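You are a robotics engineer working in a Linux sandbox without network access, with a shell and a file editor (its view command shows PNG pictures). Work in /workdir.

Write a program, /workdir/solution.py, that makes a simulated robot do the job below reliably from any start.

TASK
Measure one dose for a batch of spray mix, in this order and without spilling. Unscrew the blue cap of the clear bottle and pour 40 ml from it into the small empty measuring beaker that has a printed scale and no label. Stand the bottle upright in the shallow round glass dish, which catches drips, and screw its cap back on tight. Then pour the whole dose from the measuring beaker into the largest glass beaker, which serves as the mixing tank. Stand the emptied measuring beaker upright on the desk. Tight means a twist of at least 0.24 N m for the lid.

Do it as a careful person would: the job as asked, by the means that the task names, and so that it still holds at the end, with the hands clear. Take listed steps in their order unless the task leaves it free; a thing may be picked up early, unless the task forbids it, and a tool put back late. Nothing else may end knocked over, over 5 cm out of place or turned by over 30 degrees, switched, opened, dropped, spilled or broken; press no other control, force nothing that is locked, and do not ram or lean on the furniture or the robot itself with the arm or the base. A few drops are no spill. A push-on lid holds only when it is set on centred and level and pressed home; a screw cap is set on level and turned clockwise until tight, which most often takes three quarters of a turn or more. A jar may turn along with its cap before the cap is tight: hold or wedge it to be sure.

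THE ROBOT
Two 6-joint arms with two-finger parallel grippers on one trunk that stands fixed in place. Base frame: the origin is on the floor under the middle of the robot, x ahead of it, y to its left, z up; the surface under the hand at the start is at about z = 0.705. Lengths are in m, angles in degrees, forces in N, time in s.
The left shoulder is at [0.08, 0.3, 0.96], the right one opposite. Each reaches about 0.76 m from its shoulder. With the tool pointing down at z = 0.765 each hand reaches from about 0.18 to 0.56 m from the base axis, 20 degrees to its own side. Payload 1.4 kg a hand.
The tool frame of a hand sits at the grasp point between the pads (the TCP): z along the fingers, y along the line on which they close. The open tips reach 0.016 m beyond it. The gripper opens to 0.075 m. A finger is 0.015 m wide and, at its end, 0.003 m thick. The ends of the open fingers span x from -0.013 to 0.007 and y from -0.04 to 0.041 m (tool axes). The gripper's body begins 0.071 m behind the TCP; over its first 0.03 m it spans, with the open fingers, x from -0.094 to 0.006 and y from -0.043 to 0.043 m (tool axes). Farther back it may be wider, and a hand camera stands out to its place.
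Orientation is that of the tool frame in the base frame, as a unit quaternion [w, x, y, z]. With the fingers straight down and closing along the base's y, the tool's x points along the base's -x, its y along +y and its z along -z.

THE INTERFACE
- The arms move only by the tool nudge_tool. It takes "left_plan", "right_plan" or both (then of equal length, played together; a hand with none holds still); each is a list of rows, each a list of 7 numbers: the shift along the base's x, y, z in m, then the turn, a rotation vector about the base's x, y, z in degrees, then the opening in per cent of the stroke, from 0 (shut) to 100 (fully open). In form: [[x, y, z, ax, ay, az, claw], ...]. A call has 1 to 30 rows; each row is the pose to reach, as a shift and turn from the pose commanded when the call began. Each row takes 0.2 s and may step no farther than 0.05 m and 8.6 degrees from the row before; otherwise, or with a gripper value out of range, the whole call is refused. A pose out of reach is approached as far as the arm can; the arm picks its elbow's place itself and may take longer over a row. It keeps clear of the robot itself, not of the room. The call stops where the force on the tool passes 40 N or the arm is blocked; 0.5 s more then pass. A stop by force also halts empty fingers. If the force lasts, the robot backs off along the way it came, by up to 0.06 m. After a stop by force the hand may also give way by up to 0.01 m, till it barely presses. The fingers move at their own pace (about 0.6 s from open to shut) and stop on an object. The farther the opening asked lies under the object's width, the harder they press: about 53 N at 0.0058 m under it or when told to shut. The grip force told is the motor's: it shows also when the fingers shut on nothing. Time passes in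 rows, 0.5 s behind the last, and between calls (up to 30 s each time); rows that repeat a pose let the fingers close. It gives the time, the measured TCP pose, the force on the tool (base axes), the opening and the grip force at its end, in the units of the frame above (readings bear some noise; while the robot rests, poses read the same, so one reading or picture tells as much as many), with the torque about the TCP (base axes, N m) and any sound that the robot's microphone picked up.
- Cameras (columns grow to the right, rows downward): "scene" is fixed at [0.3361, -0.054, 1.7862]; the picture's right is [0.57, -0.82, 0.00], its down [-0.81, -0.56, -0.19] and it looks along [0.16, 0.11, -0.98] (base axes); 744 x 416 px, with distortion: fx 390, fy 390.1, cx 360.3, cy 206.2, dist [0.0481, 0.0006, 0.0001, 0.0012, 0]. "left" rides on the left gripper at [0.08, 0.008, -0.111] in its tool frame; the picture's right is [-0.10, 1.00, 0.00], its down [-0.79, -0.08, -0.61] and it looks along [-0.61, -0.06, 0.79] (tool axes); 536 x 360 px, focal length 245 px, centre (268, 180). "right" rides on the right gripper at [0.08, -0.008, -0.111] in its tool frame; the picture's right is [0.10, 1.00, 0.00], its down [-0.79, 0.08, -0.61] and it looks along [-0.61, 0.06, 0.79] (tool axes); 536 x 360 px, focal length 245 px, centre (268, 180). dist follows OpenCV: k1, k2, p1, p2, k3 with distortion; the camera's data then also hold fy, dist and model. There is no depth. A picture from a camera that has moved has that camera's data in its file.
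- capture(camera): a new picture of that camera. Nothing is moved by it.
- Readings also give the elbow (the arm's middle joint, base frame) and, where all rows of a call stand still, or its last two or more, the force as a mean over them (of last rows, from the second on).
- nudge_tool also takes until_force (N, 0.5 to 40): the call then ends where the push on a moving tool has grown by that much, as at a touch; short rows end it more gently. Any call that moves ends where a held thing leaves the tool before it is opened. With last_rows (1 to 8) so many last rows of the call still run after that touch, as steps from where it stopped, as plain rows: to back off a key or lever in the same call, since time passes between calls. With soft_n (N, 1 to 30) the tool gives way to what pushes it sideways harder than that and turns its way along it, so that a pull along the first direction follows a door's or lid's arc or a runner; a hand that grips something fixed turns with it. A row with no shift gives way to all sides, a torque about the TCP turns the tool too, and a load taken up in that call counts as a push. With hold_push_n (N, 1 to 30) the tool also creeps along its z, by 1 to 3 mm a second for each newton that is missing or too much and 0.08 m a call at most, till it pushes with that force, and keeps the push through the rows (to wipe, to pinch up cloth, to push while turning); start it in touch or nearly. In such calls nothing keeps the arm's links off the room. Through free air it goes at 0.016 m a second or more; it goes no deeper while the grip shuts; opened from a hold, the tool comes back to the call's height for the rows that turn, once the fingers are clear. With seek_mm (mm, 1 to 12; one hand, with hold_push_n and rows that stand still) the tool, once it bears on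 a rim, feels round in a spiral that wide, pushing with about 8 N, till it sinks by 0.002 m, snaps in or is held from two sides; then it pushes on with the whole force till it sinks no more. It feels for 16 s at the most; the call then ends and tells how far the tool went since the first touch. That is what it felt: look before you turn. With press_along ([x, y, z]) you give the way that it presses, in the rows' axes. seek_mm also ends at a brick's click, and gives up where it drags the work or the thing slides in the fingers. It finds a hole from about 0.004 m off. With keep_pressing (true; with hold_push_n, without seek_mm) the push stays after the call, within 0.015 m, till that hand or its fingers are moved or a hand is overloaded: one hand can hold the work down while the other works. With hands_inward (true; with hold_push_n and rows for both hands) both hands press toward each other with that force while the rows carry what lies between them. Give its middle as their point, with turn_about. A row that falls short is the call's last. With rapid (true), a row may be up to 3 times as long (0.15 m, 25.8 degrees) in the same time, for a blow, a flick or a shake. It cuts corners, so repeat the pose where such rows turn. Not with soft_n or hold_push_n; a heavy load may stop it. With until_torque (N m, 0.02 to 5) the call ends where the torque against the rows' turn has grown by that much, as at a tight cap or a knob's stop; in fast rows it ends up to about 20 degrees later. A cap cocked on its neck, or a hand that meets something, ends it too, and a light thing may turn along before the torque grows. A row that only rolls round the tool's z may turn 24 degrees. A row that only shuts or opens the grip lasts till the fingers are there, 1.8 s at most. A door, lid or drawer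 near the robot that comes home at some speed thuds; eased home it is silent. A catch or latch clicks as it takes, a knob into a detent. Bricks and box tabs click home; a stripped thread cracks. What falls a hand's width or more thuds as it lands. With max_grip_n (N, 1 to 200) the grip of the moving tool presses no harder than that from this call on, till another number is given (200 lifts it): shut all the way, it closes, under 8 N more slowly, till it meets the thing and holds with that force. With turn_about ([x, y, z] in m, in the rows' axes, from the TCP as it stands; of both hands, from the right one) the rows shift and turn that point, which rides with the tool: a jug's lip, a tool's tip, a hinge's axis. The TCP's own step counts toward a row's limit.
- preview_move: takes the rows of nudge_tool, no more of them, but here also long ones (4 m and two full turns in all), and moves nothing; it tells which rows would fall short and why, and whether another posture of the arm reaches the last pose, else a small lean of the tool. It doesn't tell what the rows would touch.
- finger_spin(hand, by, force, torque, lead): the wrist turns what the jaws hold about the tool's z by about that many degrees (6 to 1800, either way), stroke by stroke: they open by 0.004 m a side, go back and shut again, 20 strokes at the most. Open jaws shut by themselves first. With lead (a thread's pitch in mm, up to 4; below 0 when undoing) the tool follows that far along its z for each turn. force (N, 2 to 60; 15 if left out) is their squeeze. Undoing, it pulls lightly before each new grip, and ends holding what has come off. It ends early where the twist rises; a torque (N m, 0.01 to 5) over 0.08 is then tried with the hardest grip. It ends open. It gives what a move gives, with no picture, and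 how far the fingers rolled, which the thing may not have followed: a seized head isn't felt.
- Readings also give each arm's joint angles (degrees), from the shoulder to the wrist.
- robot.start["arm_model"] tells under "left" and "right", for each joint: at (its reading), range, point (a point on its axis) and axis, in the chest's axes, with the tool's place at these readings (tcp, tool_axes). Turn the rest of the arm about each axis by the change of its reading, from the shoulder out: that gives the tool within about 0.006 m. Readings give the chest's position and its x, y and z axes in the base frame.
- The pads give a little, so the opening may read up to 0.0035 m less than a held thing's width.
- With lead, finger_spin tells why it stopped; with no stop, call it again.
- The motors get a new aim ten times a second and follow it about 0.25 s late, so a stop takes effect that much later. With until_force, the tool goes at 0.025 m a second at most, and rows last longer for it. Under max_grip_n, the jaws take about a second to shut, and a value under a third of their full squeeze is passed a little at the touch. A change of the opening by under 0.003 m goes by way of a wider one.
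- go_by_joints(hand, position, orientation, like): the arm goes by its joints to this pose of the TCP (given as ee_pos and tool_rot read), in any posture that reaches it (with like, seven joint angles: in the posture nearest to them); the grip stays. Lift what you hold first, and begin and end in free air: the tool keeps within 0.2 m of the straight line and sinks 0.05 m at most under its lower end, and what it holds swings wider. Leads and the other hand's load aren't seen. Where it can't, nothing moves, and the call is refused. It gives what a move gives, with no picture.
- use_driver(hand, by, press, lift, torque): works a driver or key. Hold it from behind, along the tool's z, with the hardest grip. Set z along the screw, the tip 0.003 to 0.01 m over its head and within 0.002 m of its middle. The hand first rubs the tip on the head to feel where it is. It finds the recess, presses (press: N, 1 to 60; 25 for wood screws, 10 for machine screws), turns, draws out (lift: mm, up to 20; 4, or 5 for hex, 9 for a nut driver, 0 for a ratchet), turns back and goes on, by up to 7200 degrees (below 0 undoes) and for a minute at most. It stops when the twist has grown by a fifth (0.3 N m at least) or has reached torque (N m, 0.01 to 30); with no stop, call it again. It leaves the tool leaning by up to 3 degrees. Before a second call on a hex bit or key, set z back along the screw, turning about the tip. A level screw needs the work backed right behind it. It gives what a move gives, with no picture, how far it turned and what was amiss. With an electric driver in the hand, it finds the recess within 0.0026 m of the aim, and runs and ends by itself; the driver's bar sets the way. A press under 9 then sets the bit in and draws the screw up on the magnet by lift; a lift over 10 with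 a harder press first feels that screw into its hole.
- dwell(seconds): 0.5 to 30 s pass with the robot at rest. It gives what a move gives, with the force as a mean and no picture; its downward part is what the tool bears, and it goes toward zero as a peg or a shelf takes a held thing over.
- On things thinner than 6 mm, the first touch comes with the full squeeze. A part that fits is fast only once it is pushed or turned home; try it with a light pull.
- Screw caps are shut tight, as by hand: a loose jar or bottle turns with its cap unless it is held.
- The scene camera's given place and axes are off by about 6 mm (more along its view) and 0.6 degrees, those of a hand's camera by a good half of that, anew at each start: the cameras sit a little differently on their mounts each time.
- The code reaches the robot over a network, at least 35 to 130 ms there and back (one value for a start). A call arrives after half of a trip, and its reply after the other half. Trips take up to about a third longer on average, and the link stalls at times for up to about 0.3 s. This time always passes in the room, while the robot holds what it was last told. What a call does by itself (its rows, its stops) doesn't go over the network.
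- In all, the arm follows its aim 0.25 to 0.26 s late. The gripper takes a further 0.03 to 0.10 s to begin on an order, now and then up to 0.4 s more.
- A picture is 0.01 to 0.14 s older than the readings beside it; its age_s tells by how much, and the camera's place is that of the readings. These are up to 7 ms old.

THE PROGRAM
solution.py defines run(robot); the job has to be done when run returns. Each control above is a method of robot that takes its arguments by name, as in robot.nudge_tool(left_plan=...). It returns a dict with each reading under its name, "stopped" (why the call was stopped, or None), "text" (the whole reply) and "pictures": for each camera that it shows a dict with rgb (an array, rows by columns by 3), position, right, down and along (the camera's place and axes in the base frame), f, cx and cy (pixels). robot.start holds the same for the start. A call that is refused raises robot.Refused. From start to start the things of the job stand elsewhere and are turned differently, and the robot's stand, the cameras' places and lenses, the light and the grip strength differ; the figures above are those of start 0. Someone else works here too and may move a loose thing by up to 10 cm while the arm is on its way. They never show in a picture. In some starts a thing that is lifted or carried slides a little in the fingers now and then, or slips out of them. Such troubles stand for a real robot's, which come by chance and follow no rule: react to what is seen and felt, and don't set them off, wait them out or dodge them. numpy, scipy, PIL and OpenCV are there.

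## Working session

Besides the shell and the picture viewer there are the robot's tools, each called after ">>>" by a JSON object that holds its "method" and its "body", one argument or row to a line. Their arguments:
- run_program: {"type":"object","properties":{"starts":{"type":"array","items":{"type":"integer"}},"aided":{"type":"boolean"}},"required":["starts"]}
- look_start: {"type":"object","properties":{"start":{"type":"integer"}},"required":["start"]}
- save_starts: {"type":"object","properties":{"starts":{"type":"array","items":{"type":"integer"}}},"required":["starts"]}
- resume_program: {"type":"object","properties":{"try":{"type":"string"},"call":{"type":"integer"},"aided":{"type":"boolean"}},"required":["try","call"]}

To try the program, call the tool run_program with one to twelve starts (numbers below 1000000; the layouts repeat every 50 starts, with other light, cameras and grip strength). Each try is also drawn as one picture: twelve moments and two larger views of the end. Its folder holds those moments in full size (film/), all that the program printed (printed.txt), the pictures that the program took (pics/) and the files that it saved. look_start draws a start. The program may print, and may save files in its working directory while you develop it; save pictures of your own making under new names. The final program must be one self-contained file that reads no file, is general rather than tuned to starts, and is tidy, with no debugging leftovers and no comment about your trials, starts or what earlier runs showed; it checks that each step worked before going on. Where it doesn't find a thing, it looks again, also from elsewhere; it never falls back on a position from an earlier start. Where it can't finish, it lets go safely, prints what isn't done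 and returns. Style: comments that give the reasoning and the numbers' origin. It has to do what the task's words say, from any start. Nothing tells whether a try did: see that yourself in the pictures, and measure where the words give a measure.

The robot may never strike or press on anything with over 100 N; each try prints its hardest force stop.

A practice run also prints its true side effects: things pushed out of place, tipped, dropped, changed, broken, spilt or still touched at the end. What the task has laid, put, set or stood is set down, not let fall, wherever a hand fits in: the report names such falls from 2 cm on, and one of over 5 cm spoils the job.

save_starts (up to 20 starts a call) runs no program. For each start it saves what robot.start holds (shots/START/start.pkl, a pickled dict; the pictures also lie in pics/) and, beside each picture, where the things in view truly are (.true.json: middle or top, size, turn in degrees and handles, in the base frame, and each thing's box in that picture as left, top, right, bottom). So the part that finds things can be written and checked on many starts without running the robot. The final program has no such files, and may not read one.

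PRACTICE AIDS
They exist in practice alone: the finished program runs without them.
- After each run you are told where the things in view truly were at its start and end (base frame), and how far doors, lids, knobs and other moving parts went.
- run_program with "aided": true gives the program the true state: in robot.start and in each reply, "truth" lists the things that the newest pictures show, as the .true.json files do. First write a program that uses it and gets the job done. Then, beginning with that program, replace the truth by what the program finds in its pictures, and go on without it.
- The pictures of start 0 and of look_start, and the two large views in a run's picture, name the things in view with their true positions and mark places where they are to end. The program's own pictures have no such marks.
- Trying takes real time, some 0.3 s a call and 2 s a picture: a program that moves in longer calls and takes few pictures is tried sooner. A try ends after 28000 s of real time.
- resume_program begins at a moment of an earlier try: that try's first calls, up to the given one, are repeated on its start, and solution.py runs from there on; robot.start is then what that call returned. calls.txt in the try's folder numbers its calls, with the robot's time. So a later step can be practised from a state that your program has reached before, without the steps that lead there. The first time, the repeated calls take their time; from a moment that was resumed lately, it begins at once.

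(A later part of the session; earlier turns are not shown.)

```bash
cd /workdir; sed -n 1,420p src/p4_job.py
```

```text
# --------------------------------------------------------------------------------------------------- job

# The right hand holds the bottle's body from the side, its camera above, looking down on neck and desk. The
# wrist can do that only with the fingers turned well to the left of the arm's bearing.
BOTTLE_LEAN, BOTTLE_GRIP_HEIGHT, BOTTLE_OFFSET = 56.0, 0.066, 68.0
BOTTLE_OFFSETS = (68, 64, 61, 58, 75, 52, 85, 45, 95, 35, 110)
# The left hand takes the cap from the other side, its camera below and level with the neck.
CAP_LEAN, CAP_STROKE, CAP_GRIP_RISE, CAP_CLAW = 45.0, 60.0, 0.004, 72.0
CAP_TIP = 12.0  # as it is set on; the hand's own droop takes 2 to 7 degrees off that
CAP_TORQUE = 0.45  # N m, about twice what counts as tight
BEAKER_LEAN, BEAKER_GRIP_HEIGHT = 55.0, 0.046
TANK_HEIGHT = STACKS["tank"][0][1]
CARRY_HEIGHT = 0.035  # clears the dish, sag included, and is no long fall
DISH_FLOOR = 0.004
GOOD_FIT = {"beaker": 0.33, "tank": 0.33, "dish": 0.24}  # a little over what chance matches score in a wide search
SHOVE = 0.13  # someone may have moved a thing by 0.1, and the cameras disagree by the rest


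class Job:
    def __init__(self, robot):
        self.robot, self.readings = robot, dict(robot.start)
        self.left, self.right = (Arm(robot, hand, self.readings) for hand in SIDE)
        self.desk = Desk({"left": self.left, "right": self.right})
        self.feet = self.desk.feet
        self.capped, self.in_dish = True, False
        self.station = None  # where both hands work on the cap: spot, right heading, first left heading
        self.cap_reach = 0.66  # how far from its base the left arm is trusted to work on the cap
        self.seat = None  # as the cap came off: the left tool's turn, and the arms' disagreement about the ring
        self.screwed = 0.0  # how far the cap has been turned since it was set on
        self.dish_home = None  # the bottle's foot and the right heading when it was stood in the dish
        self.beaker_home = None  # the same for the measuring beaker and the left hand, and that hand's plumb there
        self.dose = 0.0
        self.blind = []  # camera places from which the thing sought did not show

    # ------------------------------------------------------------------------------------------- finding

    @staticmethod
    def aside(arm):
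        """A pose in which the arm hides nothing of the work from the scene camera."""
        side = SIDE[arm.hand]
        if arm.held and arm.held.name != "cap":
            foot = on_desk(arm_base(arm.hand) + 0.36 * toward(-22 * side)) + 0.12 * UP
            return arm.held.standing(foot, -22 * side + (BOTTLE_OFFSET if arm.held.name == "bottle" else 0))
        return np.array([0.19, -0.40 * side, 0.93]), tool_frame(-35 * side, 0)

    def scene(self):
        return View(self.robot.capture(camera="scene")["pictures"]["scene"])

    def survey(self):
        """Takes both arms out of the way, finds the four things from above and sees where the hand cameras sit."""
        arms = (self.left, self.right)
        starts = [arm.pose for arm in arms]
        paths = [[blend(arm.pose, self.aside(arm), share) for share in np.linspace(0.1, 1, 10)] for arm in arms]
        reply = self.robot.nudge_tool(**{arm.hand + "_plan": arm.rows(path, arm.pose) for arm, path in zip(arms, paths)})
        for arm, start, path in zip(arms, starts, paths):
            arm.book(reply, start, path[-1])
            picture = self.robot.capture(camera=arm.hand)["pictures"][arm.hand]
            arm.camera = camera_place(arm.hand, [self.robot.start["pictures"][arm.hand], picture])
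        view = self.scene()
        self.desk.front = front_edge(view)
        self.feet.clear()
        for name in ("bottle", "dish", "tank", "beaker"):
            self.find_from_above(view, name)
        places = np.array(list(self.feet.values()))
        self.desk.back = max(self.feet["beaker"][0] + 0.15, places[:, 0].max() + 0.075)
        self.desk.wall = min(Desk.WALL_Y, places[:, 1].min() - 0.28)

    def sightings(self, view, name, near=None):
        """Where the scene camera shows a thing within the hands' reach; near an earlier place, if it has one."""
        def possible(foot):
            others = [(other, at) for other, at in self.feet.items() if other != name and near is None]
            free = all(apart(foot, at) > STACKS[other][0][0] + 0.5 * STACKS[name][0][0] for other, at in others)
            hands = {"tank": ["left"], "beaker": ["left", "right"]}.get(name, ["right"])
            reached = all(apart(foot, arm_base(hand)) < 0.7 for hand in hands) and foot[0] > self.desk.front - 0.005
            return free and reached and (near is None or apart(foot, near) < SHOVE + 0.03)
        if name == "bottle":
            found = blue_blobs(view, DESK + MOUTH_HEIGHT)
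        else:
            places = [np.array([0.46 + x, y, DESK]) for x, y in grid(0.6, 0.04) if abs(x) < 0.26]
            found = Lines(view).from_above(name, [place for place in places if possible(place)])
            # Seen from above, an empty beaker has the desk's colour, and one with a sample in it hasn't.
            colour = cv2.blur(tint(view.rgb), (5, 5))
            plain = np.median(sample(colour, view.pixels([place for place in places if place[0] > self.desk.front])))
            found = [foot for foot in found if name != "beaker" or
                     sample(colour, view.pixels([foot, foot + 0.015 * UP, foot + 0.03 * UP])).min() > plain - 0.1]
        return [on_desk(foot) for foot in found if possible(foot)]

    def find_from_above(self, view, name, near=None):
        found = self.sightings(view, name, near)
        if not found:
            raise Trouble(f"the {name} is not to be seen")
        self.feet[name] = found[0]

    def look_again(self, arm, name):
        """Looks for a thing from above, with the arm that sought it out of the way."""
        self.desk.travel(arm, self.aside(arm))
        self.find_from_above(self.scene(), name, self.feet[name])

    def see_glass(self, view, name, radius=SHOVE, hidden=False):
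        """A glass thing in a hand's picture, or None: the point plumb under its rim's middle, and its axis."""
        lines, height = Lines(view, hidden), OUTLINES[name]["circles"][0][1]
        least = GOOD_FIT[name] - 0.04 * (radius < 0.03)
        others = [at for other, at in self.feet.items() if other not in (name, "bottle", "beaker")]
        shape = "beaker with dose" if name == "beaker" and self.dose > DOSE - 4 else name
        fits = [lines.find(shape, self.feet[name], min(0.03, radius))]
        if radius > 0.03 and fits[0][0] < least + 0.12:
            fits.append(lines.find(shape, self.feet[name], radius))
        for score, foot, axis in sorted(fits, key=lambda fit: -fit[0]):
            foot = foot + height * (axis - UP)
            if score > least and abs(foot[2] - DESK) < 0.045 and all(apart(foot, at) > 0.04 for at in others):
                return foot, axis
        return None

    def see_neck(self, view, radius):
        """The middle of the bottle's ring as the right hand's camera shows it from above, or None."""
        near = self.feet["bottle"] + RING_HEIGHT * UP
        if not self.capped:
            return fit_ring(view, near, radius)[0]
        cap = fit_cap(view, near + CAP_TIGHT * UP, radius, CAP_WITH_RING)
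        return None if cap is None else cap - CAP_TIGHT * UP

    def stale(self, pose):
        """The dislike of looking once more from near where nothing showed."""
        camera = pose[0] + pose[1] @ CAMERA_PLACE["left"]
        return sum(max(0.0, 0.02 - 0.17 * np.linalg.norm(camera - old)) for old in self.blind)

    def approach(self, arm, name, plan, see):
        """Goes to where the plan looks at a thing from, until it is seen where the plan took it to be.

        plan() gives a choice that begins with that pose, see(view) the thing's foot and axis or None.
        """
        for _ in range(5):
            choice = plan()
            if choice is None:
                raise Trouble(f"the {arm.hand} hand has no room at the {name}")
            self.desk.travel(arm, choice[0])
            arm.settle(choice[0], 0.008, 1)
            arm.wait(1.1)  # the soft links swing on after the motors have stopped
            view = arm.look()
            seen = see(view)
            if seen is None:
                self.blind.append(view.position)
                self.look_again(arm, name)
                continue
            self.blind.clear()
            moved, self.feet[name] = apart(seen[0], self.feet[name]), seen[0]
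            if moved < 0.04:
                return choice, view, seen[1]
        raise Trouble(f"the {arm.hand} hand's camera does not find the {name}")

    # ------------------------------------------------------------------------------------------ carrying

    @staticmethod
    def raise_load(arm):
        if arm.held_point()[2] < DESK + 0.6 * CARRY_HEIGHT:
            arm.lift(CARRY_HEIGHT)

    def carry(self, arm, spot, heading):
        """Brings the held thing upright over a spot."""
        self.raise_load(arm)
        goal = arm.held.standing(on_desk(spot) + CARRY_HEIGHT * UP, heading)
        self.desk.travel(arm, goal)
        arm.settle(goal, 0.004, 2)

    def put_down(self, arm, surface=DESK):
        arm.lower_to_touch(arm.pose[0][2] + surface - arm.held_point()[2])
        self.feet[arm.held.name] = arm.held_point()

    def let_go(self, arm):
        """Opens the hand round a thing that stands, and draws it up clear of it."""
        name = arm.held.name
        self.feet[name] = arm.held_point()
        arm.relax(0.004)
        arm.open()
        self.withdraw(arm, name)

    def withdraw(self, arm, name):
        p, R = arm.pose
        top = max(self.feet[name][2] + STACKS[name][-1][1] + 0.05, p[2] + 0.025)
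        arm.settle((p + 0.025 * UP, R), 0.006, 2, 0.012)
        posts, other = self.desk.posts(ignore=[name]), self.desk.other_arm(arm)
        options = [(0.05 * back, (np.r_[p[:2], top] - back * toward(arm.heading), R)) for back in (0.02, 0.04, 0.06)]
        arm.settle(roomiest(options, lambda pose: self.desk.room(arm, [pose], posts, other)) or options[0][1], 0.015, 2, 0.025)

    # ---------------------------------------------------------------------------------------- the bottle

    @staticmethod
    def bottle_headings(foot):
        return [(0.0002 * abs(offset - BOTTLE_OFFSET), bearing("right", foot) + offset) for offset in BOTTLE_OFFSETS]

    def bottle_grip(self, heading, height=BOTTLE_GRIP_HEIGHT):
        """The pads' middle is 3 mm short of the TCP."""
        return self.feet["bottle"] + height * UP + 0.003 * toward(heading), tool_frame(heading, BOTTLE_LEAN, True)

    def take_bottle(self):
        """The open fingers have 4 mm to spare on each side, so they come down over the neck, aimed thrice more."""
        right = self.right
        if right.held:
            return

        def plan():
            posts, other = self.desk.posts(ignore=["bottle"]), self.desk.other_arm(right)
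            options = [(dislike + self.stale(self.bottle_grip(h, 0.2)), h) for dislike, h in self.bottle_headings(self.feet["bottle"])]
            heading = roomiest(options, lambda h: self.desk.room(
                right, [self.bottle_grip(h, z) for z in (BOTTLE_GRIP_HEIGHT, 0.13, 0.2)], posts, other, STROKE))
            return None if heading is None else (self.bottle_grip(heading, 0.2), heading)

        def see(view):
            neck = self.see_neck(view, SHOVE)
            return None if neck is None else (neck - RING_HEIGHT * UP, UP)
        (_, heading), view, _ = self.approach(right, "bottle", plan, see)
        neck = self.feet["bottle"] + RING_HEIGHT * UP
        self.feet["bottle"] = right.set_plumb(Lines(view).bottle_axis(neck), neck) - RING_HEIGHT * UP
        self.grip_bottle(heading, (0.135, 0.105, BOTTLE_GRIP_HEIGHT))

    def grip_bottle(self, heading, heights):
        """Looks at the neck from each of the heights, and shuts the hand where it was last seen."""
        right = self.right
        for height in heights:
            right.settle(self.bottle_grip(heading, height), 0.002, 2, 0.015)
            neck = self.see_neck(right.look(), 0.015)
            if neck is None:
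                raise Trouble("the bottle is not under the right hand")
            self.feet["bottle"] = neck - RING_HEIGHT * UP
        right.settle(self.bottle_grip(heading), 0.003, 2)
        right.shut_on("bottle", self.feet["bottle"])
        self.check_bottle_in_hand(standing=True)

    def check_bottle_in_hand(self, standing=False):
        """Sees where the neck is in the hand. A bottle that slid in the air is taken to have turned between the pads."""
        right, held = self.right, self.right.held
        self.feet["bottle"] = right.held_point()
        neck = self.see_neck(right.look(), 0.03) if self.capped else \
            fit_ring(right.look(), right.held_point(RING_HEIGHT), 0.025, right.pose[1] @ held.axis)[0]
        if neck is None:
            raise Trouble("the bottle's neck does not show in the right hand")
        p, R = right.pose
        if not standing:
            pads = held.foot - (held.foot @ held.axis) * held.axis
            held.axis = unit((neck - p) @ R - pads)
        held.foot = (neck - p) @ R - RING_HEIGHT * held.axis
        self.feet["bottle"] = right.held_point()

    def straighten_bottle(self):
        """The bottle may have tipped or slid in the fingers; let go, it stands straight and is gripped as at first."""
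        right = self.right
        self.feet["bottle"] = right.held_point()
        right.relax(0.004)
        right.open()
        self.grip_bottle(right.heading, (BOTTLE_GRIP_HEIGHT,))

    # ------------------------------------------------------------------------------------------- the cap

    @staticmethod
    def cap_grip(cap, heading):
        return cap + CAP_GRIP_RISE * UP, tool_frame(heading, CAP_LEAN)

    @staticmethod
    def slide_stops(start, end, count):
        """Feet and headings along a straight way; the fingers keep their angle to the arm's bearing."""
        offsets = [heading - bearing("right", foot) for foot, heading in (start, end)]
        feet = start[0] + np.linspace(0, 1, count + 1)[1:, None] * flat(end[0] - start[0])
        return [(foot, bearing("right", foot) + offset) for foot, offset in zip(feet, np.linspace(*offsets, count + 1)[1:])]

    def plan_station(self):
        """A spot near the dish that both hands work at well; with the bottle in it, one that it can be slid to.

        The cap goes back on best where it came off, as the arms' errors are then the same.
        """
        left, right, desk = self.left, self.right, self.desk
        here, dish = on_desk(right.held_point()), on_desk(self.feet["dish"])
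        usual = self.station[0] if self.station else here
        posts = desk.posts(ignore=["dish"] if self.in_dish else [])
        options, plans = [], {}
        for spot in [usual, here] + [np.array([0.44 + x, y - 0.1, DESK]) for x, y in grid(0.28, 0.02)]:
            reach = apart(spot, arm_base("left"))
            if reach < self.cap_reach and (spot is here or desk.front + 0.06 < spot[0] < desk.back - 0.06):
                dislike = 0.03 * apart(spot, dish) + 0.15 * max(0.0, reach - 0.57) + 0.004 * (apart(spot, usual) > 0.005)
                options.append((dislike, spot))

        def room(spot):
            way = here + np.linspace(0.1, 1, 10)[:, None] * (spot - here) if self.in_dish else spot[None]
            gap = gap_to_posts(np.c_[way, np.full(len(way), STACKS["dish"][0][0])], posts)
            if gap < 0.012:
                return gap - 0.012
            best = -1.0
            for offset in (80, 68, 92, 58):
                end = spot, bearing("right", spot) + offset
                stops = self.slide_stops((here, right.heading), end, 3) if self.in_dish else [end]
                poses = [right.held.standing(*stop) for stop in stops]
                holding = min(gap, desk.room(right, poses, posts, NOTHING))
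                for sweep in (-50, -58, -65, -42) if holding > max(0.0, best) + 0.003 else ():
                    first = bearing("left", spot) + sweep
                    cap = spot + (RING_HEIGHT + CAP_TIGHT) * UP
                    strokes = [self.cap_grip(cap, first + CAP_STROKE * k / 2) for k in range(3)]
                    setting = strokes[2][0], tool_frame(first + CAP_STROKE, CAP_LEAN + CAP_TIP)
                    value = min(holding, 0.005 + desk.room(left, strokes + [setting, raised(setting, 0.05)], posts,
                                                           desk.balls(right, poses[-1])[0], 0.055))
                    if value > best + 0.003:
                        best, plans[tuple(spot)] = value, (*end, first)
                    if best > 0.027:
                        return best
            return best
        spot = roomiest(options, room)
        if spot is None:
            raise Trouble("there is no spot at which both hands can work on the cap")
        self.station = plans[tuple(spot)]

    @staticmethod
    def see_cap(view, near, radius, axis=UP):
        cap = cap_from_side(view, near, radius, axis)
        if cap is None:
            raise Trouble("the left hand's camera does not find the cap")
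        return cap

    def grip_cap(self, cap, heading):
        """Brings the left hand round the cap by sight, as its readings hide the joints' backlash, and shuts it."""
        left = self.left
        for _ in range(5):
            cap = self.see_cap(left.look(), cap, 0.045)
            goal = self.cap_grip(cap, heading)
            miss = np.linalg.norm(goal[0] - left.pose[0])
            if miss < 0.003:
                break
            if self.desk.balls(left, goal)[1] < 0.003:
                self.cap_reach = apart(self.station[0], arm_base("left")) - 0.03
                raise Trouble("the cap is at the end of the left arm's reach")
            left.settle(goal, 0.002, 2)
        if miss > 0.008:
            raise Trouble("the left hand does not come to rest round the cap")
        left.shut_on("cap", cap - 0.008 * UP)

    def reach_for_cap(self, heading):
        left, cap = self.left, self.right.held_point(RING_HEIGHT + CAP_TIGHT)
        before = self.cap_grip(cap + 0.035 * (UP - toward(heading)), heading)
        self.desk.travel(left, before)
        left.settle(before, 0.003, 2)
        left.wait(0.9)
        self.grip_cap(cap, heading)

    def twist(self, angle, end, pace=7.5, **options):
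        """Turns the left hand about the upright while its TCP goes to end; tells whether that was stopped."""
        p, R = self.left.pose
        shares = np.linspace(0, 1, int(np.ceil(abs(angle) / pace)) + 1)[1:]
        return self.left.play([(p + share * (end - p), turn(UP, share * angle) @ R) for share in shares], **options)

    def regrip_cap(self, heading):
        """The way back is in two halves, as the hand may sink when its joints come free."""
        left = self.left
        cap, home = left.held_point(0.008), left.pose[0]
        left.open(CAP_CLAW)
        for share in (0.4, 1.0):
            self.twist(share * (heading - left.heading), home, 8.4)
        self.grip_cap(cap, heading)

    def uncap(self):
        right = self.right
        if not self.capped:
            return
        self.take_bottle()
        self.plan_station()
        spot, heading, first = self.station
        if apart(spot, right.held_point()) > 0.005 or abs(heading - right.heading) > 6:
            self.carry(right, spot, heading)
            self.put_down(right)
            self.straighten_bottle()
        self.reach_for_cap(first)
        self.unscrew(first)

    def unscrew(self, first):
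        """Every stroke ends where the first began, so that the bottle is not drawn aside little by little."""
        left = self.left
        home = left.pose[0]
        for stroke in range(1, 13):
            self.twist(CAP_STROKE, np.r_[home[:2], left.pose[0][2] + 0.0005])
            # The thread runs for three quarters of a turn or more. From then on a light pull shows if it is free.
            if stroke * CAP_STROKE >= 300 and self.pull_cap():
                return
            self.regrip_cap(first)
        raise Trouble("the cap does not come off")

    def pull_cap(self):
        """Notes how the cap rests on the neck and lifts it; tells whether it has come off."""
        left = self.left
        view = left.look()
        cap = self.see_cap(view, left.held_point(0.008), 0.015)
        ring, _ = fit_ring(view, cap - CAP_LOOSE * UP, 0.005, cap=(cap, UP))
        if ring is None or np.linalg.norm(cap - CAP_LOOSE * UP - ring) > 0.004:
            ring = cap - CAP_LOOSE * UP
        (p, R), rest, offset = left.pose, cap - ring, ring - self.right.held_point(RING_HEIGHT)
        left.held = Held("cap", (p, R), cap - 0.008 * UP)
        left.shift(0.03 * UP, 0.008)
        ring, _ = fit_ring(left.look(), ring, 0.02, cap=(left.held_point(0.008), UP))
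        if ring is None or (left.held_point(0.008) - ring - rest)[2] < 0.005:
            left.shift(-0.03 * UP, 0.01)
            return False
        self.capped, self.seat = False, (R, offset)
        left.settle((p + 0.03 * UP, R), 0.004, 2)
        left.shift(0.02 * UP - 0.04 * toward(left.heading), 0.025)
        return True

    def seat_cap(self):
        """Sets the cap on the neck; gives how far under the hand its command has got in pressing it on.

        The cap has a millimetre of play, less than the camera errs in range. But a hand that is held up gives way
        at its wrist and slides outward. So the cap lands short with its near edge low, and slides till that hooks.
        """
        left, (level, offset), heading = self.left, self.seat, self.station[2] + CAP_STROKE
        level = turn(UP, heading - azimuth_of(level[:, 2])) @ level
        R = turn(toward(heading - 90), CAP_TIP) @ level
        ring = self.right.held_point(RING_HEIGHT) + offset

        def off_seat(radius):
            """The cap's height over its seat, and the shift that would bring it onto the neck's axis."""
            nonlocal ring
            view, cap_axis = left.look(), left.pose[1] @ left.held.axis
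            cap = self.see_cap(view, left.held_point(0.008), 0.015, cap_axis)
            ring, axis = fit_ring(view, ring, radius, cap=(cap, cap_axis))
            if ring is None:
```

```bash
cd /workdir; sed -n 421,820p src/p4_job.py
```

```text
                raise Trouble("the left hand's camera does not find the bottle's neck")
            along = (cap - ring) @ axis
            return along - CAP_LOOSE, flat(ring + along * axis - cap)
        above = ring + (CAP_LOOSE + 0.045) * UP - R @ (left.held.foot + 0.008 * left.held.axis), R
        self.desk.travel(left, above)
        for short in (0.005, 0.003, 0.007, 0.005):
            left.settle(above, 0.004, 2)
            left.wait(0.9)
            # Short steps, each aimed anew: joints that keep moving one way have no backlash.
            for _ in range(14):
                height, across = off_seat(0.035)
                across = across - short * toward(heading)
                miss = np.linalg.norm(across)
                # The cap's skirt meets the neck 9 mm above its seat, so it comes down to that within a funnel.
                if miss < (0.004 if height < 0.011 else 0.002) and height < 0.016:
                    break
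                funnel = 0.013 + np.clip(1.5 * (miss - 0.002), 0.0, 0.012)
                down = np.clip(height - funnel, -0.012 if funnel > 0.016 else 0.0, 0.008)
                left.play([(left.pose[0] + across * (height > 0.008) - down * UP, R)])
            above, pressed = raised(left.pose, 0.025), 0.0
            while miss < 0.004 and height > 0.005 and pressed < 0.024:  # some 7 N with these soft joints
                pressed += left.press(np.clip(height + 0.002, 0.006, 0.014))
                height, across = off_seat(0.015)
            if height < 0.005 and np.linalg.norm(across) < 0.008:
                pressed += left.press(max(0.002, 0.012 - pressed), level @ R.T)
                if off_seat(0.015)[0] < 0.005:
                    return pressed
            left.shift(pressed * UP)
        raise Trouble("the cap does not go over the neck")

    def screw_tight(self, heading, pressed):
        """Tight is where a second grip, too, meets the torque at once."""
        left, right = self.left, self.right
        home, stopped = left.pose[0], False
        for _ in range(13):
            before, stopped_before = left.heading - right.heading, stopped
            stopped = self.twist(-CAP_STROKE, np.r_[home[:2], left.pose[0][2] - 0.0015], 7.5 if self.screwed < 170 else 4.0,
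                                 may_stop=True, until_torque=CAP_TORQUE)
            turned = before - (left.heading - right.heading)
            self.screwed += turned
            if stopped and stopped_before and turned < 22:
                return
            if pressed > 0.004 and not stopped:  # the thread has caught; still pressing, the open hand would sink
                left.shift(pressed * UP)
            pressed = 0.0
            self.regrip_cap(heading)
        raise Trouble("the cap turns without getting tight")

    def recap(self):
        left = self.left
        self.take_bottle()
        self.plan_station()
        spot, heading, first = self.station
        self.slide_dish(spot, heading)
        self.straighten_bottle()
        pressed = 0.0
        if left.held:
            pressed = self.seat_cap()
            self.capped, self.screwed = True, 0.0
        else:
            self.reach_for_cap(first + CAP_STROKE)
        self.screw_tight(first + CAP_STROKE, pressed)
        if self.screwed < 200:  # the thread is longer than that
            self.regrip_cap(first)
            self.unscrew(first)
            raise Trouble("the cap jammed on the neck and was taken off again")
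        left.open()
        self.withdraw(left, "bottle")

    # ------------------------------------------------------------------------------------------ the dish

    def stand_in_dish(self):
        right, desk = self.right, self.desk
        if self.in_dish:
            return
        self.take_bottle()

        def plan():
            dish, posts = on_desk(self.feet["dish"]), desk.posts(ignore=["dish"])
            heading = roomiest(self.bottle_headings(dish), lambda h: desk.room(
                right, [right.held.standing(dish + z * UP, h) for z in (DISH_FLOOR, CARRY_HEIGHT)], posts, NOTHING))
            if heading is None:
                return None
            # From here the camera has the dish in view beside the bottle.
            posts, other = desk.posts(), desk.other_arm(right)
            options = [(0.0002 * abs(abs(side) - 60) + 0.05 * (z - 0.05) + 0.15 * (0.17 - distance),
                        right.held.standing(dish - distance * toward(heading + side) + z * UP, heading))
                       for side in (-75, -60, -45, 45, 60, 75) for distance in (0.17, 0.14, 0.11) for z in (0.05, 0.1)]
            pose = roomiest([(dislike + self.stale(pose), pose) for dislike, pose in options],
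                            lambda pose: desk.room(right, [pose], posts, other))
            return None if pose is None else (pose, heading)
        self.raise_load(right)
        (_, heading), _, _ = self.approach(right, "dish", plan, lambda view: self.see_glass(view, "dish"))
        self.check_bottle_in_hand()
        for _ in range(2):
            # The bottle has 9 mm to spare on each side; the dish shows through it as long as it hangs above.
            above = right.held.standing(self.feet["dish"] + 0.03 * UP, heading)
            desk.travel(right, above)
            right.settle(above, 0.003, 2)
            seen = self.see_glass(right.look(), "dish", 0.02)
            if seen is None:
                raise Trouble("the dish is not under the bottle")
            self.feet["dish"] = seen[0]
            if apart(seen[0], right.held_point()) < 0.008:
                break
        right.settle(right.held.standing(self.feet["dish"] + 0.025 * UP, heading), 0.002, 2)
        self.put_down(right, self.feet["dish"][2] + DISH_FLOOR)
        self.in_dish, self.dish_home = True, self.dish_home or (right.held_point(), right.heading)

    def slide_dish(self, spot, heading):
        """Slides the bottle, which takes its dish along and turns it. It bears on the desk only lightly."""
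        right = self.right
        start, level = (right.held_point(), right.heading), right.pose[0][2]
        count = int(np.ceil(max(apart(spot, start[0]) / 0.07, abs(heading - start[1]) / 20, 1)))
        stops = self.slide_stops(start, (spot, heading), count)
        for stop in stops + stops[-1:]:
            p, R = right.held.standing(*stop)
            right.follow([(np.r_[p[:2], level - 0.001], R)], 0.01, 4.0)
            self.feet["dish"] = self.feet["bottle"] = right.held_point()

    def return_dish(self):
        right, home = self.right, self.dish_home[0]
        self.desk.travel(self.left, self.aside(self.left))
        self.stand_in_dish()
        self.take_bottle()
        self.straighten_bottle()
        self.slide_dish(*self.dish_home)
        self.let_go(right)
        self.desk.travel(right, self.aside(right))
        view = self.scene()
        self.find_from_above(view, "bottle", home)
        # From above the dish shows only while it is empty.
        way = apart(home, self.station[0])
        empty = [foot for foot in self.sightings(view, "dish") if apart(foot, home) + apart(foot, self.station[0]) < way + 0.22]
        if empty:
            self.in_dish, self.feet["dish"] = False, empty[0]
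            raise Trouble("the bottle has left its dish")
        self.feet["dish"] = self.feet["bottle"]
        if apart(self.feet["bottle"], home) > 0.04:
            raise Trouble("the bottle is not where the dish belongs")

    # ------------------------------------------------------------------------------------------ the dose

    def plan_pour(self):
        """Where the left camera sees both the neck and the liquid, and how the right hand tips the bottle."""
        left, right, desk = self.left, self.right, self.desk
        foot = on_desk(self.feet["beaker"])
        rim, posts, beside = foot + Gauge.RIM_HEIGHT * UP, desk.posts(), desk.posts(ignore=["beaker"])
        wanted = np.vstack([circle(rim, UP, 0.032, 6), circle(foot, UP, 0.028, 6), rim + 0.055 * UP])
        # From 35 degrees above, the desk is the liquid's background; from close by, a millilitre is most of a pixel.
        views = []
        for azimuth, elevation, distance, sidelong, lean in itertools.product(
                range(0, 181, 15), (36, 29, 44), (0.17, 0.2, 0.24), (-45, -30, 0, 30, 45), (25, 40, 55)):
            camera = foot + 0.025 * UP + distance * turn(toward(azimuth - 90), elevation) @ toward(azimuth)
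            R = tool_frame(azimuth + 180 + sidelong, lean)
            pose = camera - R @ left.camera, R
            if in_plain_view("left", *pose, wanted):
                sight = np.vstack([camera + np.linspace(0.1, 0.8, 6)[:, None] * (end - camera) for end in (foot, rim)])
                behind = np.c_[foot - np.outer([0.04, 0.08], toward(azimuth)), [0.025, 0.025]]
                dislike = 0.0004 * abs(elevation - 36) + 0.1 * (distance - 0.17) + 0.005 * (gap_to_posts(behind, beside) < 0)
                views.append((dislike + self.stale(pose), azimuth, pose, np.c_[sight, np.full(12, 0.015)]))
        plans = {}

        def room(way):
            azimuth, heading = way
            poses = [bottle_tipped(right.held, rim, heading, azimuth, tilt) for tilt in (98, 85, 70, 50, 25, 0)]
            gap = desk.room(right, poses, posts, NOTHING, load_posts=beside)
            if gap < 0.004:
                return gap
            sweep, pouring = desk.other_arm(left, poses), desk.balls(right, poses[1])[0]

            def view_room(view):
                return min(desk.room(left, [view[0]], posts, sweep), gap_to_posts(view[1], beside) + 0.02,
                           gap_to_balls(view[1], pouring) + 0.02)
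            # The ring is fitted best from within 65 degrees of its axis.
            view = roomiest([(dislike + 0.0001 * abs(azimuth - 45 - at), (pose, sight))
                             for dislike, at, pose, sight in views if abs(azimuth - at) < 70], view_room)
            if view is None:
                return -1.0
            plans[way] = view[0], heading, azimuth
            return min(gap, view_room(view))
        ahead = bearing("right", foot)
        way = roomiest([(0.00015 * (abs(offset - 100) + abs(between - 35)), (ahead + offset, ahead + offset - between))
                        for offset in (100, 85, 115, 70, 130, 55) for between in (35, 20, 50)], room, enough=0.025)
        return plans.get(way)

    def pour_dose(self):
        left, right = self.left, self.right
        self.take_bottle()
        seen = []

        def see(view):
            """At long reach the camera's reading leans by degrees; turned back by them, the beaker is where it truly is."""
            found = self.see_glass(view, "beaker")
            if found is None:
                return None
            seen[:] = found[0] + Gauge.RIM_HEIGHT * UP, found[1]
            if len(self.blind) < 2 and Gauge(view, *seen).faintness > 0.32:
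                return None
            return on_desk(view.position + swing(seen[1], UP) @ (seen[0] - view.position)), UP
        (_, heading, azimuth), _, _ = self.approach(left, "beaker", self.plan_pour, see)
        pour = Pour(left, right, heading, azimuth, self.feet["beaker"] + Gauge.RIM_HEIGHT * UP, seen, self.dose)
        self.raise_load(right)
        self.desk.travel(right, pour.pose(0))
        self.check_bottle_in_hand()
        try:
            pour.meter()
        finally:
            self.dose = pour.volume
            if right.held:
                pour.tip_to(0)
        print(f"The measuring beaker holds {self.dose:.1f} ml.")

    # ------------------------------------------------------------------------------------------ the tank

    @staticmethod
    def beaker_tipped(held, rim, heading, azimuth, tilt):
        """The lip is as low as the beaker's own wall allows, and so far in that it is still over the tank if the
        beaker slides through the fingers till its flare stops it, which is 22 mm."""
        wall = min(0.072 * np.cos(np.radians(tilt)), 0.040 / np.tan(np.radians(max(tilt, 1))))
        lip = rim + (0.024 + max(0.0, wall)) * UP - 0.008 * toward(azimuth)
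        return held.pouring(lip, heading, azimuth, tilt, 0.072, 0.025)

    def plan_emptying(self, held):
        """A pose that shows the tank, the heading and the azimuth to tip toward, and the room that this has."""
        left, desk, foot = self.left, self.desk, on_desk(self.feet["tank"])
        rim, posts, other = foot + TANK_HEIGHT * UP, desk.posts(ignore=["beaker"]), desk.other_arm(left)
        beside = desk.posts(ignore=["beaker", "tank"])

        def room(way):
            poses = [self.beaker_tipped(held, rim, *way, tilt) for tilt in (120, 105, 85, 60, 30, 0)]
            return desk.room(left, poses, posts, other, WIDTHS["beaker"], held, beside)
        # Tipped partly forward, the beaker pours clear of the lower finger.
        ahead = bearing("left", foot)
        way = roomiest([(0.00002 * abs(offset) + 0.0001 * abs(abs(between) - 35), (ahead + offset, ahead + offset + between))
                        for offset in range(-90, 91, 15) for between in (-35, 35, -20, 20, -50, 50)], room, enough=0.02)
        if way is None:
            return None
        # The camera looks level. Tipped forward by 28 degrees, far from spilling, it has the tank below and beside the beaker.
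        wanted, options = np.vstack([circle(rim, UP, 0.05, 8), foot]), []
        for turned, sidelong, distance, elevation in itertools.product(
                range(-75, 76, 15), (-31, 31), (0.25, 0.22, 0.28), (30, 36, 24)):
            heading = way[0] + turned
            R = turn(toward(heading + 90), 28) @ held.standing(foot, heading)[1]
            camera = rim - distance * turn(toward(heading + sidelong + 90), elevation) @ toward(heading + sidelong)
            pose = camera - R @ left.camera, R
            if in_plain_view("left", *pose, wanted):
                dislike = 0.00008 * abs(turned) + 0.1 * abs(distance - 0.25) + 0.0004 * abs(elevation - 30)
                options.append((dislike + self.stale(pose), pose))
        pose = roomiest(options, lambda pose: desk.room(left, [pose], posts, other, WIDTHS["beaker"], held))
        return None if pose is None else (pose, *way, room(way))

    def beaker_grip(self, heading, back=0.0, up=0.0):
        return (self.feet["beaker"] + (BEAKER_GRIP_HEIGHT + up) * UP + (0.003 - back) * toward(heading),
                tool_frame(heading, BEAKER_LEAN))

    def take_beaker(self):
        left, desk = self.left, self.desk
        if left.held:
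            return

        def plan():
            posts, other = desk.posts(ignore=["beaker"]), desk.other_arm(left)
            ahead = bearing("left", self.feet["beaker"])
            options = [(0.00005 * abs(offset) + self.stale(self.beaker_grip(ahead + offset, 0.06, 0.06)), ahead + offset)
                       for offset in range(-90, 91, 10)]
            heading = roomiest(options, lambda h: desk.room(
                left, [self.beaker_grip(h, *by) for by in ((0, 0), (0.015, 0.03), (0.06, 0.06))], posts, other, STROKE))
            return None if heading is None else (self.beaker_grip(heading, 0.06, 0.06), heading)
        (_, heading), _, axis = self.approach(left, "beaker", plan, lambda view: self.see_glass(view, "beaker"))
        self.feet["beaker"] = left.set_plumb(axis, self.feet["beaker"] + Gauge.RIM_HEIGHT * UP) - Gauge.RIM_HEIGHT * UP
        left.settle(self.beaker_grip(heading, 0.015, 0.03), 0.003, 2, 0.015)
        seen = self.see_glass(left.look(), "beaker", 0.015)
        if seen is None or np.linalg.norm(seen[0] - self.feet["beaker"]) > 0.016:
            raise Trouble("the measuring beaker is not before the left hand")
        self.feet["beaker"] = seen[0]
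        left.settle(self.beaker_grip(heading), 0.002, 3, 0.012)
        left.shut_on("beaker", self.feet["beaker"], max_grip_n=30)  # thin glass
        self.beaker_home = self.feet["beaker"], left.heading, left.plumb

    def empty_beaker(self):
        left = self.left
        self.take_beaker()
        self.raise_load(left)

        def see(view, radius=SHOVE):
            beaker = view.behind(left.held_point(0.036), left.pose[1] @ left.held.axis, 0.029, 0.039)
            return self.see_glass(view, "tank", radius, beaker)
        (_, heading, azimuth, _), _, axis = self.approach(left, "tank", lambda: self.plan_emptying(left.held), see)
        self.feet["tank"] = left.set_plumb(axis, self.feet["tank"] + TANK_HEIGHT * UP) - TANK_HEIGHT * UP

        def tipped(*tilts):
            return [self.beaker_tipped(left.held, self.feet["tank"] + TANK_HEIGHT * UP, heading, azimuth, tilt) for tilt in tilts]
        above = raised(*tipped(20), 0.015)
        self.desk.travel(left, above)
        left.settle(above, 0.004, 2)
        seen = see(left.look(), 0.02)
        if seen is None:
            raise Trouble("the tank is not under the measuring beaker")
        self.feet["tank"] = seen[0]
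        left.follow(tipped(30, 40, 45), 0.02, 7.0)
        left.settle(*tipped(45), 0.004, 2)
        # 40 ml reach the lip at about 65 degrees and are out by 95; the rest drains the last drops.
        left.follow(tipped(*range(50, 96, 5)), 0.02, 3.5)
        left.follow(tipped(*range(100, 121, 5)), 0.02, 6.0)
        left.wait(2.0)
        self.dose = 0.0
        left.follow(tipped(*range(110, -1, -10)), 0.03, 8.0)

    def stand_beaker(self):
        left = self.left
        home, heading, plumb = self.beaker_home
        if left.held:
            left.use_plumb(plumb)
            self.carry(left, home, heading)
            self.put_down(left, home[2])
            self.let_go(left)
        left.settle(self.beaker_grip(heading, 0.06, 0.06), 0.01, 1)
        view = left.look()
        seen = self.see_glass(view, "beaker", 0.03)
        self.desk.travel(left, self.aside(left))
        if seen is None:
            self.find_from_above(self.scene(), "beaker", self.feet["beaker"])
        elif (Gauge(view, seen[0] + Gauge.RIM_HEIGHT * UP, seen[1]).volume() or 0.0) > 8:
            self.empty_beaker()
            raise Trouble("the measuring beaker was not empty")

    # ------------------------------------------------------------------------------------------- trouble

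    def recover(self, trouble):
        """Brings the hands back to where a step can begin anew."""
        if isinstance(trouble, Slipped) and trouble.name != "cap":
            self.feet[trouble.name] = on_desk(trouble.near)
        for arm in (self.left, self.right):
            if arm.held and arm.held.name == "cap" and self.capped:
                arm.held = None
            elif arm.held and arm.held.name == "cap" and apart(arm.pose[0], self.feet["bottle"]) < 0.06:
                arm.lift(0.04)
            tip = np.r_[arm.pose[0], 0.0][None]
            gap, name = min([(1.0, "")] + [(gap_to_posts(tip, self.desk.stack(name)), name) for name in self.feet])
            if not arm.held:
                arm.open()
                if gap < 0.06:
                    self.withdraw(arm, name)

    def set_aside(self, arm):
        """Stands what a hand holds on the nearest free spot of the desk, unless it stands already, and lets go."""
        desk, here = self.desk, arm.held_point()
        if here[2] > DESK + 0.02:
            posts, other, offset = desk.posts(), desk.other_arm(arm), BOTTLE_OFFSET if arm is self.right else 0.0
            spots = [np.array([x, y, DESK]) for x in np.arange(desk.front + 0.06, desk.back - 0.06, 0.03) for y in np.arange(-0.4, 0.4, 0.03)]
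            options = [(0.05 * apart(spot, here), (spot, bearing(arm.hand, spot) + offset)) for spot in spots]
            place = roomiest(options, lambda place: desk.room(arm, [arm.held.standing(*place)], posts, other), least=0.0)
            if place is None:
                raise Trouble(f"there is no free spot for the {arm.held.name}")
            self.carry(arm, *place)
            self.put_down(arm)
        self.let_go(arm)

    def attempt(self, name, step, tries=4):
        """Tells whether the step was done."""
        for _ in range(tries):
            try:
                step()
                return True
            except (Trouble, self.robot.Refused) as trouble:
                print(f"While trying to {name}: {trouble}")
                try:
                    self.recover(trouble)
                except (Trouble, self.robot.Refused) as further:
                    print(f"While drawing back: {further}")
        return False

    def give_up(self):
        for arm in (self.right, self.left):
            self.attempt(f"free the {arm.hand} hand", lambda: arm.held and self.set_aside(arm))


def run(robot):
    job = Job(robot)
    steps = [("find the things", job.survey),
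             ("unscrew the cap", job.uncap),
             ("pour 40 ml into the measuring beaker", job.pour_dose),
             ("stand the bottle in the dish", job.stand_in_dish),
             ("screw the cap on tight", job.recap),
             ("slide the dish back to its place", job.return_dish),
             ("pour the dose into the tank", job.empty_beaker),
             ("stand the measuring beaker on the desk", job.stand_beaker)]
    while steps and job.attempt(*steps[0]):
        steps.pop(0)
    if steps:
        job.give_up()
    print("Not done: " + "; ".join(name for name, _ in steps) + "." if steps else "The job is done.")
```

```bash
cd /workdir; ls runs | tail -30; cat dev/lg.sh; cat dev/u.py; cat dev/wrap.py
```

```text
013_start16
013_start19
013_start7
013_start8
014_start1
014_start14
014_start15
014_start16
014_start17
014_start50
014_start53
014_start8
015_start14
016_start14
017_start1
017_start14
017_start17
017_start8
018_start102
018_start103
018_start104
018_start105
018_start106
018_start109
018_start110
018_start111
018_start112
018_start116
018_start118
018_start119
#!/bin/bash
# lg.sh run from to [width]: compact log between first match of from and first later match of to
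awk -v a="$2" -v b="$3" '$0~a{f=1} f&&$0~b&&n++>0{exit} f' /workdir/runs/$1/log.txt | grep -v " PIC \(left\|right\)$" | sed -E 's/^([0-9]+ t[0-9]+ )[a-z_]+>/\1/; s/ near\([^)]*\)//; s/ TXT:(.{0,70})[^|]*/ TXT:\1/' | awk '/^    /{sub(/^ +/,""); printf " {%s}",$0;next} {printf "\n%s",$0}' | cut -c1-${4:-230}; echo
import sys,pickle,glob,time
for _f in ('p1_geometry','p2_vision'): exec(compile(open('/workdir/src/%s.py'%_f).read(),_f,'exec'))
np.set_printoptions(precision=1,suppress=True,linewidth=200)
N=dict(beaker="one hundred millilitre beaker", dish="petri dish", tank="large beaker",bottle="working methanol bottle",cap="lid")
def tp(d,h):
    w,x,y,z=d[h+'_tool_rot'];return np.array(d[h+'_ee_pos']),Rotation.from_quat([x,y,z,w]).as_matrix()
def load(f,mount=None):
    if not f.endswith('.pkl'): f=glob.glob(f+'*.pkl')[0]
    d=pickle.load(open(f,'rb'));cam=list(d['pictures'])[0]
    if cam=='scene': return View(d['pictures'][cam]),d
    p,R=tp(d,cam);return View(d['pictures'][cam],p+R@(mount or d['mount'])[cam],CAMERA_AXES[cam]@R.T),d
def true(d,k): return np.array(d['T'][N[k]]['centre'])
def look_at(v,c,size=(240,330),scale=0.00033):
    a=unit(c-v.position);r=unit(np.cross(a,UP));u=np.cross(r,a)
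    X,Y=np.meshgrid(np.arange(size[0])-size[0]/2,size[1]/2-np.arange(size[1]))
    px=v.pixels(c+scale*(X[...,None]*r+Y[...,None]*u)).astype(np.float32)
    return cv2.remap(v.rgb,px[...,0],px[...,1],cv2.INTER_CUBIC).clip(0,255).astype(np.uint8)[...,::-1].copy()
def sheet(ims,cols):
    while len(ims)%cols: ims.append(ims[0]*0)
    cv2.imwrite('/workdir/pics/z.png',np.vstack([np.hstack(ims[i:i+cols]) for i in range(0,len(ims),cols)]))
class Run:
    def __init__(s,name):
        f=open('/workdir/runs/%s/rec.pkl'%name,'rb');s.start=pickle.load(f);s.calls=[None];s.V={};s.name=name
        try:
            while True: s.calls.append(pickle.load(f))
        except (EOFError,pickle.UnpicklingError): pass
        try:
            f=open('/workdir/runs/%s/views.pkl'%name,'rb')
            while True: k,*r=pickle.load(f);s.V[k]=r
        except (EOFError,FileNotFoundError): pass
        s.log={int(l.split()[0]):l for l in open('/workdir/runs/%s/log.txt'%name) if l[0].isdigit()}
    def pics(s,*words): return [k for k,l in s.log.items() if 'PIC' in l and all(w in l for w in words)]
    def view(s,k):
        pic=list(s.calls[k][2]['pictures'].values())[0]
        return View(pic,*s.V[k][:2]) if k in s.V else View(pic)
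    def true(s,k,name):
        for j in range(k,0,-1):
            for t in s.calls[j][2].get('truth') or []:
                if t['name']==N[name]: return np.array(t['centre'])
    def raw(s,k,scale=1.0):
        im=s.view(k).rgb.astype(np.uint8)[...,::-1]
        im=cv2.resize(im[::-1,::-1] if k in s.V else im,None,fx=scale,fy=scale,interpolation=cv2.INTER_AREA)
        return tag(im,k)
def tag(im,t):
    im=im.copy();cv2.putText(im,str(t),(3,12),0,0.45,(0,255,255),1);return im
def crop(v,c,half=70,z=3,img=None,pts=()):
    u,w=np.round(v.pixels(c)).astype(int)
    im=np.pad(v.rgb if img is None else img,((200,200),(200,200),(0,0)))[w+200-half:w+200+half,u+200-half:u+200+half]
    im=cv2.resize(im.clip(0,255).astype(np.uint8)[...,::-1],None,fx=z,fy=z,interpolation=cv2.INTER_CUBIC)
    for p,col in pts:
        for x,y in p: cv2.circle(im,(int((x-u+half+.5)*z),int((y-w+half+.5)*z)),1,col,-1)
    return im[::-1,::-1].copy()
def grey(a,k): return np.dstack([128+k*(a-np.median(a))]*3)


# ---- development wrapper
import sys as _sys, pickle as _pickle
REPLAY = globals().get("REPLAY")
_N = {"working methanol bottle": "B", "lid": "L", "one hundred millilitre beaker": "b", "petri dish": "D", "large beaker": "T"}
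def _f(v, k=1000): return "(" + ",".join("%.0f" % (k * x) for x in v) + ")"
def _g(v): return "None" if v is None else "(" + ",".join("%.1f" % (1000 * x) for x in v) + ")"
class Dev:
    def __init__(s, robot, replay=None):
        s.robot, s.k, s.old, s.last, s.T, s.t = robot, 0, [], {}, {}, 0
        s.Refused = getattr(robot, "Refused", RuntimeError)
        s.start = getattr(robot, "start", None)
        if replay:
            with open("/workdir/runs/%s/rec.pkl" % replay[0], "rb") as f:
                s.start = _pickle.load(f)
                while len(s.old) < replay[1]:
                    try: s.old.append(_pickle.load(f))
                    except EOFError: break
        s.f = open("rec.pkl" if robot is not None else "/dev/null", "wb")
        s.out = open("log.txt" if robot is not None else "/workdir/dev/replay.txt", "w")
        s.views = open("views.pkl" if robot is not None else "/workdir/runs/%s/views.pkl" % replay[0], "wb")
        _pickle.dump(s.start, s.f)
    def log(s, *a):
        print(*a, file=s.out, flush=True)
    def chain(s):
        f, names = _sys._getframe(2), []
        while f:
            n = f.f_code.co_name
            if n not in ("run", "<module>", "play", "follow", "call", "<lambda>", "look", "<listcomp>", "wrapped", "attempt") and "self" in f.f_locals and type(f.f_locals["self"]).__name__ in ("Job", "Arm", "Desk", "Pour"): names.append(n)
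            f = f.f_back
        return ">".join(names[::-1])
    def __getattr__(s, name):
        def call(**kw):
            if s.k < len(s.old):
                n, _, r = s.old[s.k]
                assert n == name, ("replay differs", s.k, n, name)
            elif s.robot is None:
                raise SystemExit("end of replay")
            else:
                r = getattr(s.robot, name)(**kw)
            s.k += 1
            _pickle.dump((name, kw, r), s.f); s.f.flush()
            s.t = r.get("time", s.t)
            line = "%d t%.0f %s " % (s.k, s.t, s.chain())
            if name == "capture": line += "PIC " + kw["camera"]
            for h in ("left", "right"):
                if h + "_plan" in kw:
                    rows = kw[h + "_plan"]
                    line += "%s%d d%s r%s c%.0f ->%s F%s M%s o%.1f " % (h[0].upper(), len(rows), _f(rows[-1][:3]), _f(rows[-1][3:6], 1), rows[-1][6], _f(r[h + "_ee_pos"]), _f(r[h + "_ft_force"], 1), _f(r[h + "_torque"], 100), 1000 * r[h + "_opening"])
            line += " ".join("%s=%s" % kv for kv in kw.items() if not kv[0].endswith("_plan") and kv[0] != "camera")
            if r.get("stopped"): line += " STOP:" + str(r["stopped"])
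            extra = [l for l in r["text"].split("\n") if l.strip() and not l.startswith(("time", "left_", "right_", "chest", "left joints", "right joints", "taken"))]
            if extra: line += " TXT:" + " ".join(extra)[:200]
            for t in r.get("truth") or []:
                k = _N.get(t["name"])
                if k:
                    s.T[k] = t
                    v = np.r_[1000 * np.array(t["centre"]), t.get("tilt", 0) or 0, (t.get("yaw", 0) or 0) / 3]
                    if k not in s.last or np.abs(v - s.last[k]).max() > 1.01:
                        s.last[k] = v; line += " |%s%s t%.0f y%.0f" % (k, _f(v[:3], 1), v[3], 3 * v[4])
            s.log(line)
            return r
        return call
def _spy(owner, name, show):
    inner = owner[name] if isinstance(owner, dict) else getattr(owner, name)
    def wrapped(*a, **kw):
        out = inner(*a, **kw)
        try: DEV.log("    %s %s" % (name, show(out, *a, **kw)))
        except Exception as e: DEV.log("    %s ?%r" % (name, e))
        return out
    if isinstance(owner, dict): owner[name] = wrapped
    else: setattr(owner, name, wrapped)
_spy(globals(), "fit_ring", lambda o, v, near, *a, **k: "near%s -> %s" % (_g(near), _g(o[0])) + ("" if o[0] is None else " ax" + _f(o[1], 57)))
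_spy(globals(), "fit_cap", lambda o, v, near, *a, **k: "near%s -> %s" % (_g(near), _g(o)))
_spy(globals(), "cap_from_side", lambda o, v, near, *a, **k: "near%s -> %s" % (_g(near), _g(o)))
_spy(Lines, "find", lambda o, s, name, near, r: "%s near%s r%.2f -> %.2f %s axis%s" % (name, _f(near), r, o[0], _g(o[1]), _f(o[2][:2], 57)))
_spy(Lines, "bottle_axis", lambda o, *a: _f(o[:2], 57))
_spy(Gauge, "volume", lambda o, g: "%s calm %.2f %s" % (o and round(o, 1), g.clearness, _g(g.fitted[5:]) if o else ""))
_spy(Gauge, "__init__", lambda o, g, *a: "q%.2f" % g.rim_edge[2].mean())
_spy(Pour, "tip_to", lambda o, p, *a: "%.1f read %.2f" % (p.tilt, angle_between(p.right.pose[1] @ p.right.held.axis, UP)))
_spy(Pour, "watch", lambda o, p: "rim%s" % _g(p.rim))
_spy(Job, "survey", lambda o, j: str({k: _f(v[:2]) for k, v in j.feet.items()}) + " front %.3f back %.3f cams %s %s" % (j.desk.front, j.desk.back, _g(j.left.camera), _g(j.right.camera)))
_spy(Job, "plan_station", lambda o, j: "%s %.0f %.0f" % (_f(j.station[0][:2]), *j.station[1:]))
_spy(Job, "recover", lambda o, j, t: "TROUBLE " + str(t))
def _keep(o, arm):
    _pickle.dump((DEV.k, o.position, o.axes, arm.pose, arm.held and (arm.held.name, arm.held.foot, arm.held.axis)), DEV.views); DEV.views.flush()
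_look = Arm.look
def look(self):
    o = _look(self); _keep(o, self); return o
Arm.look = look
_job_run = run
def run(robot):
    global DEV
    DEV = Dev(robot, REPLAY)
    _job_run(DEV)
```

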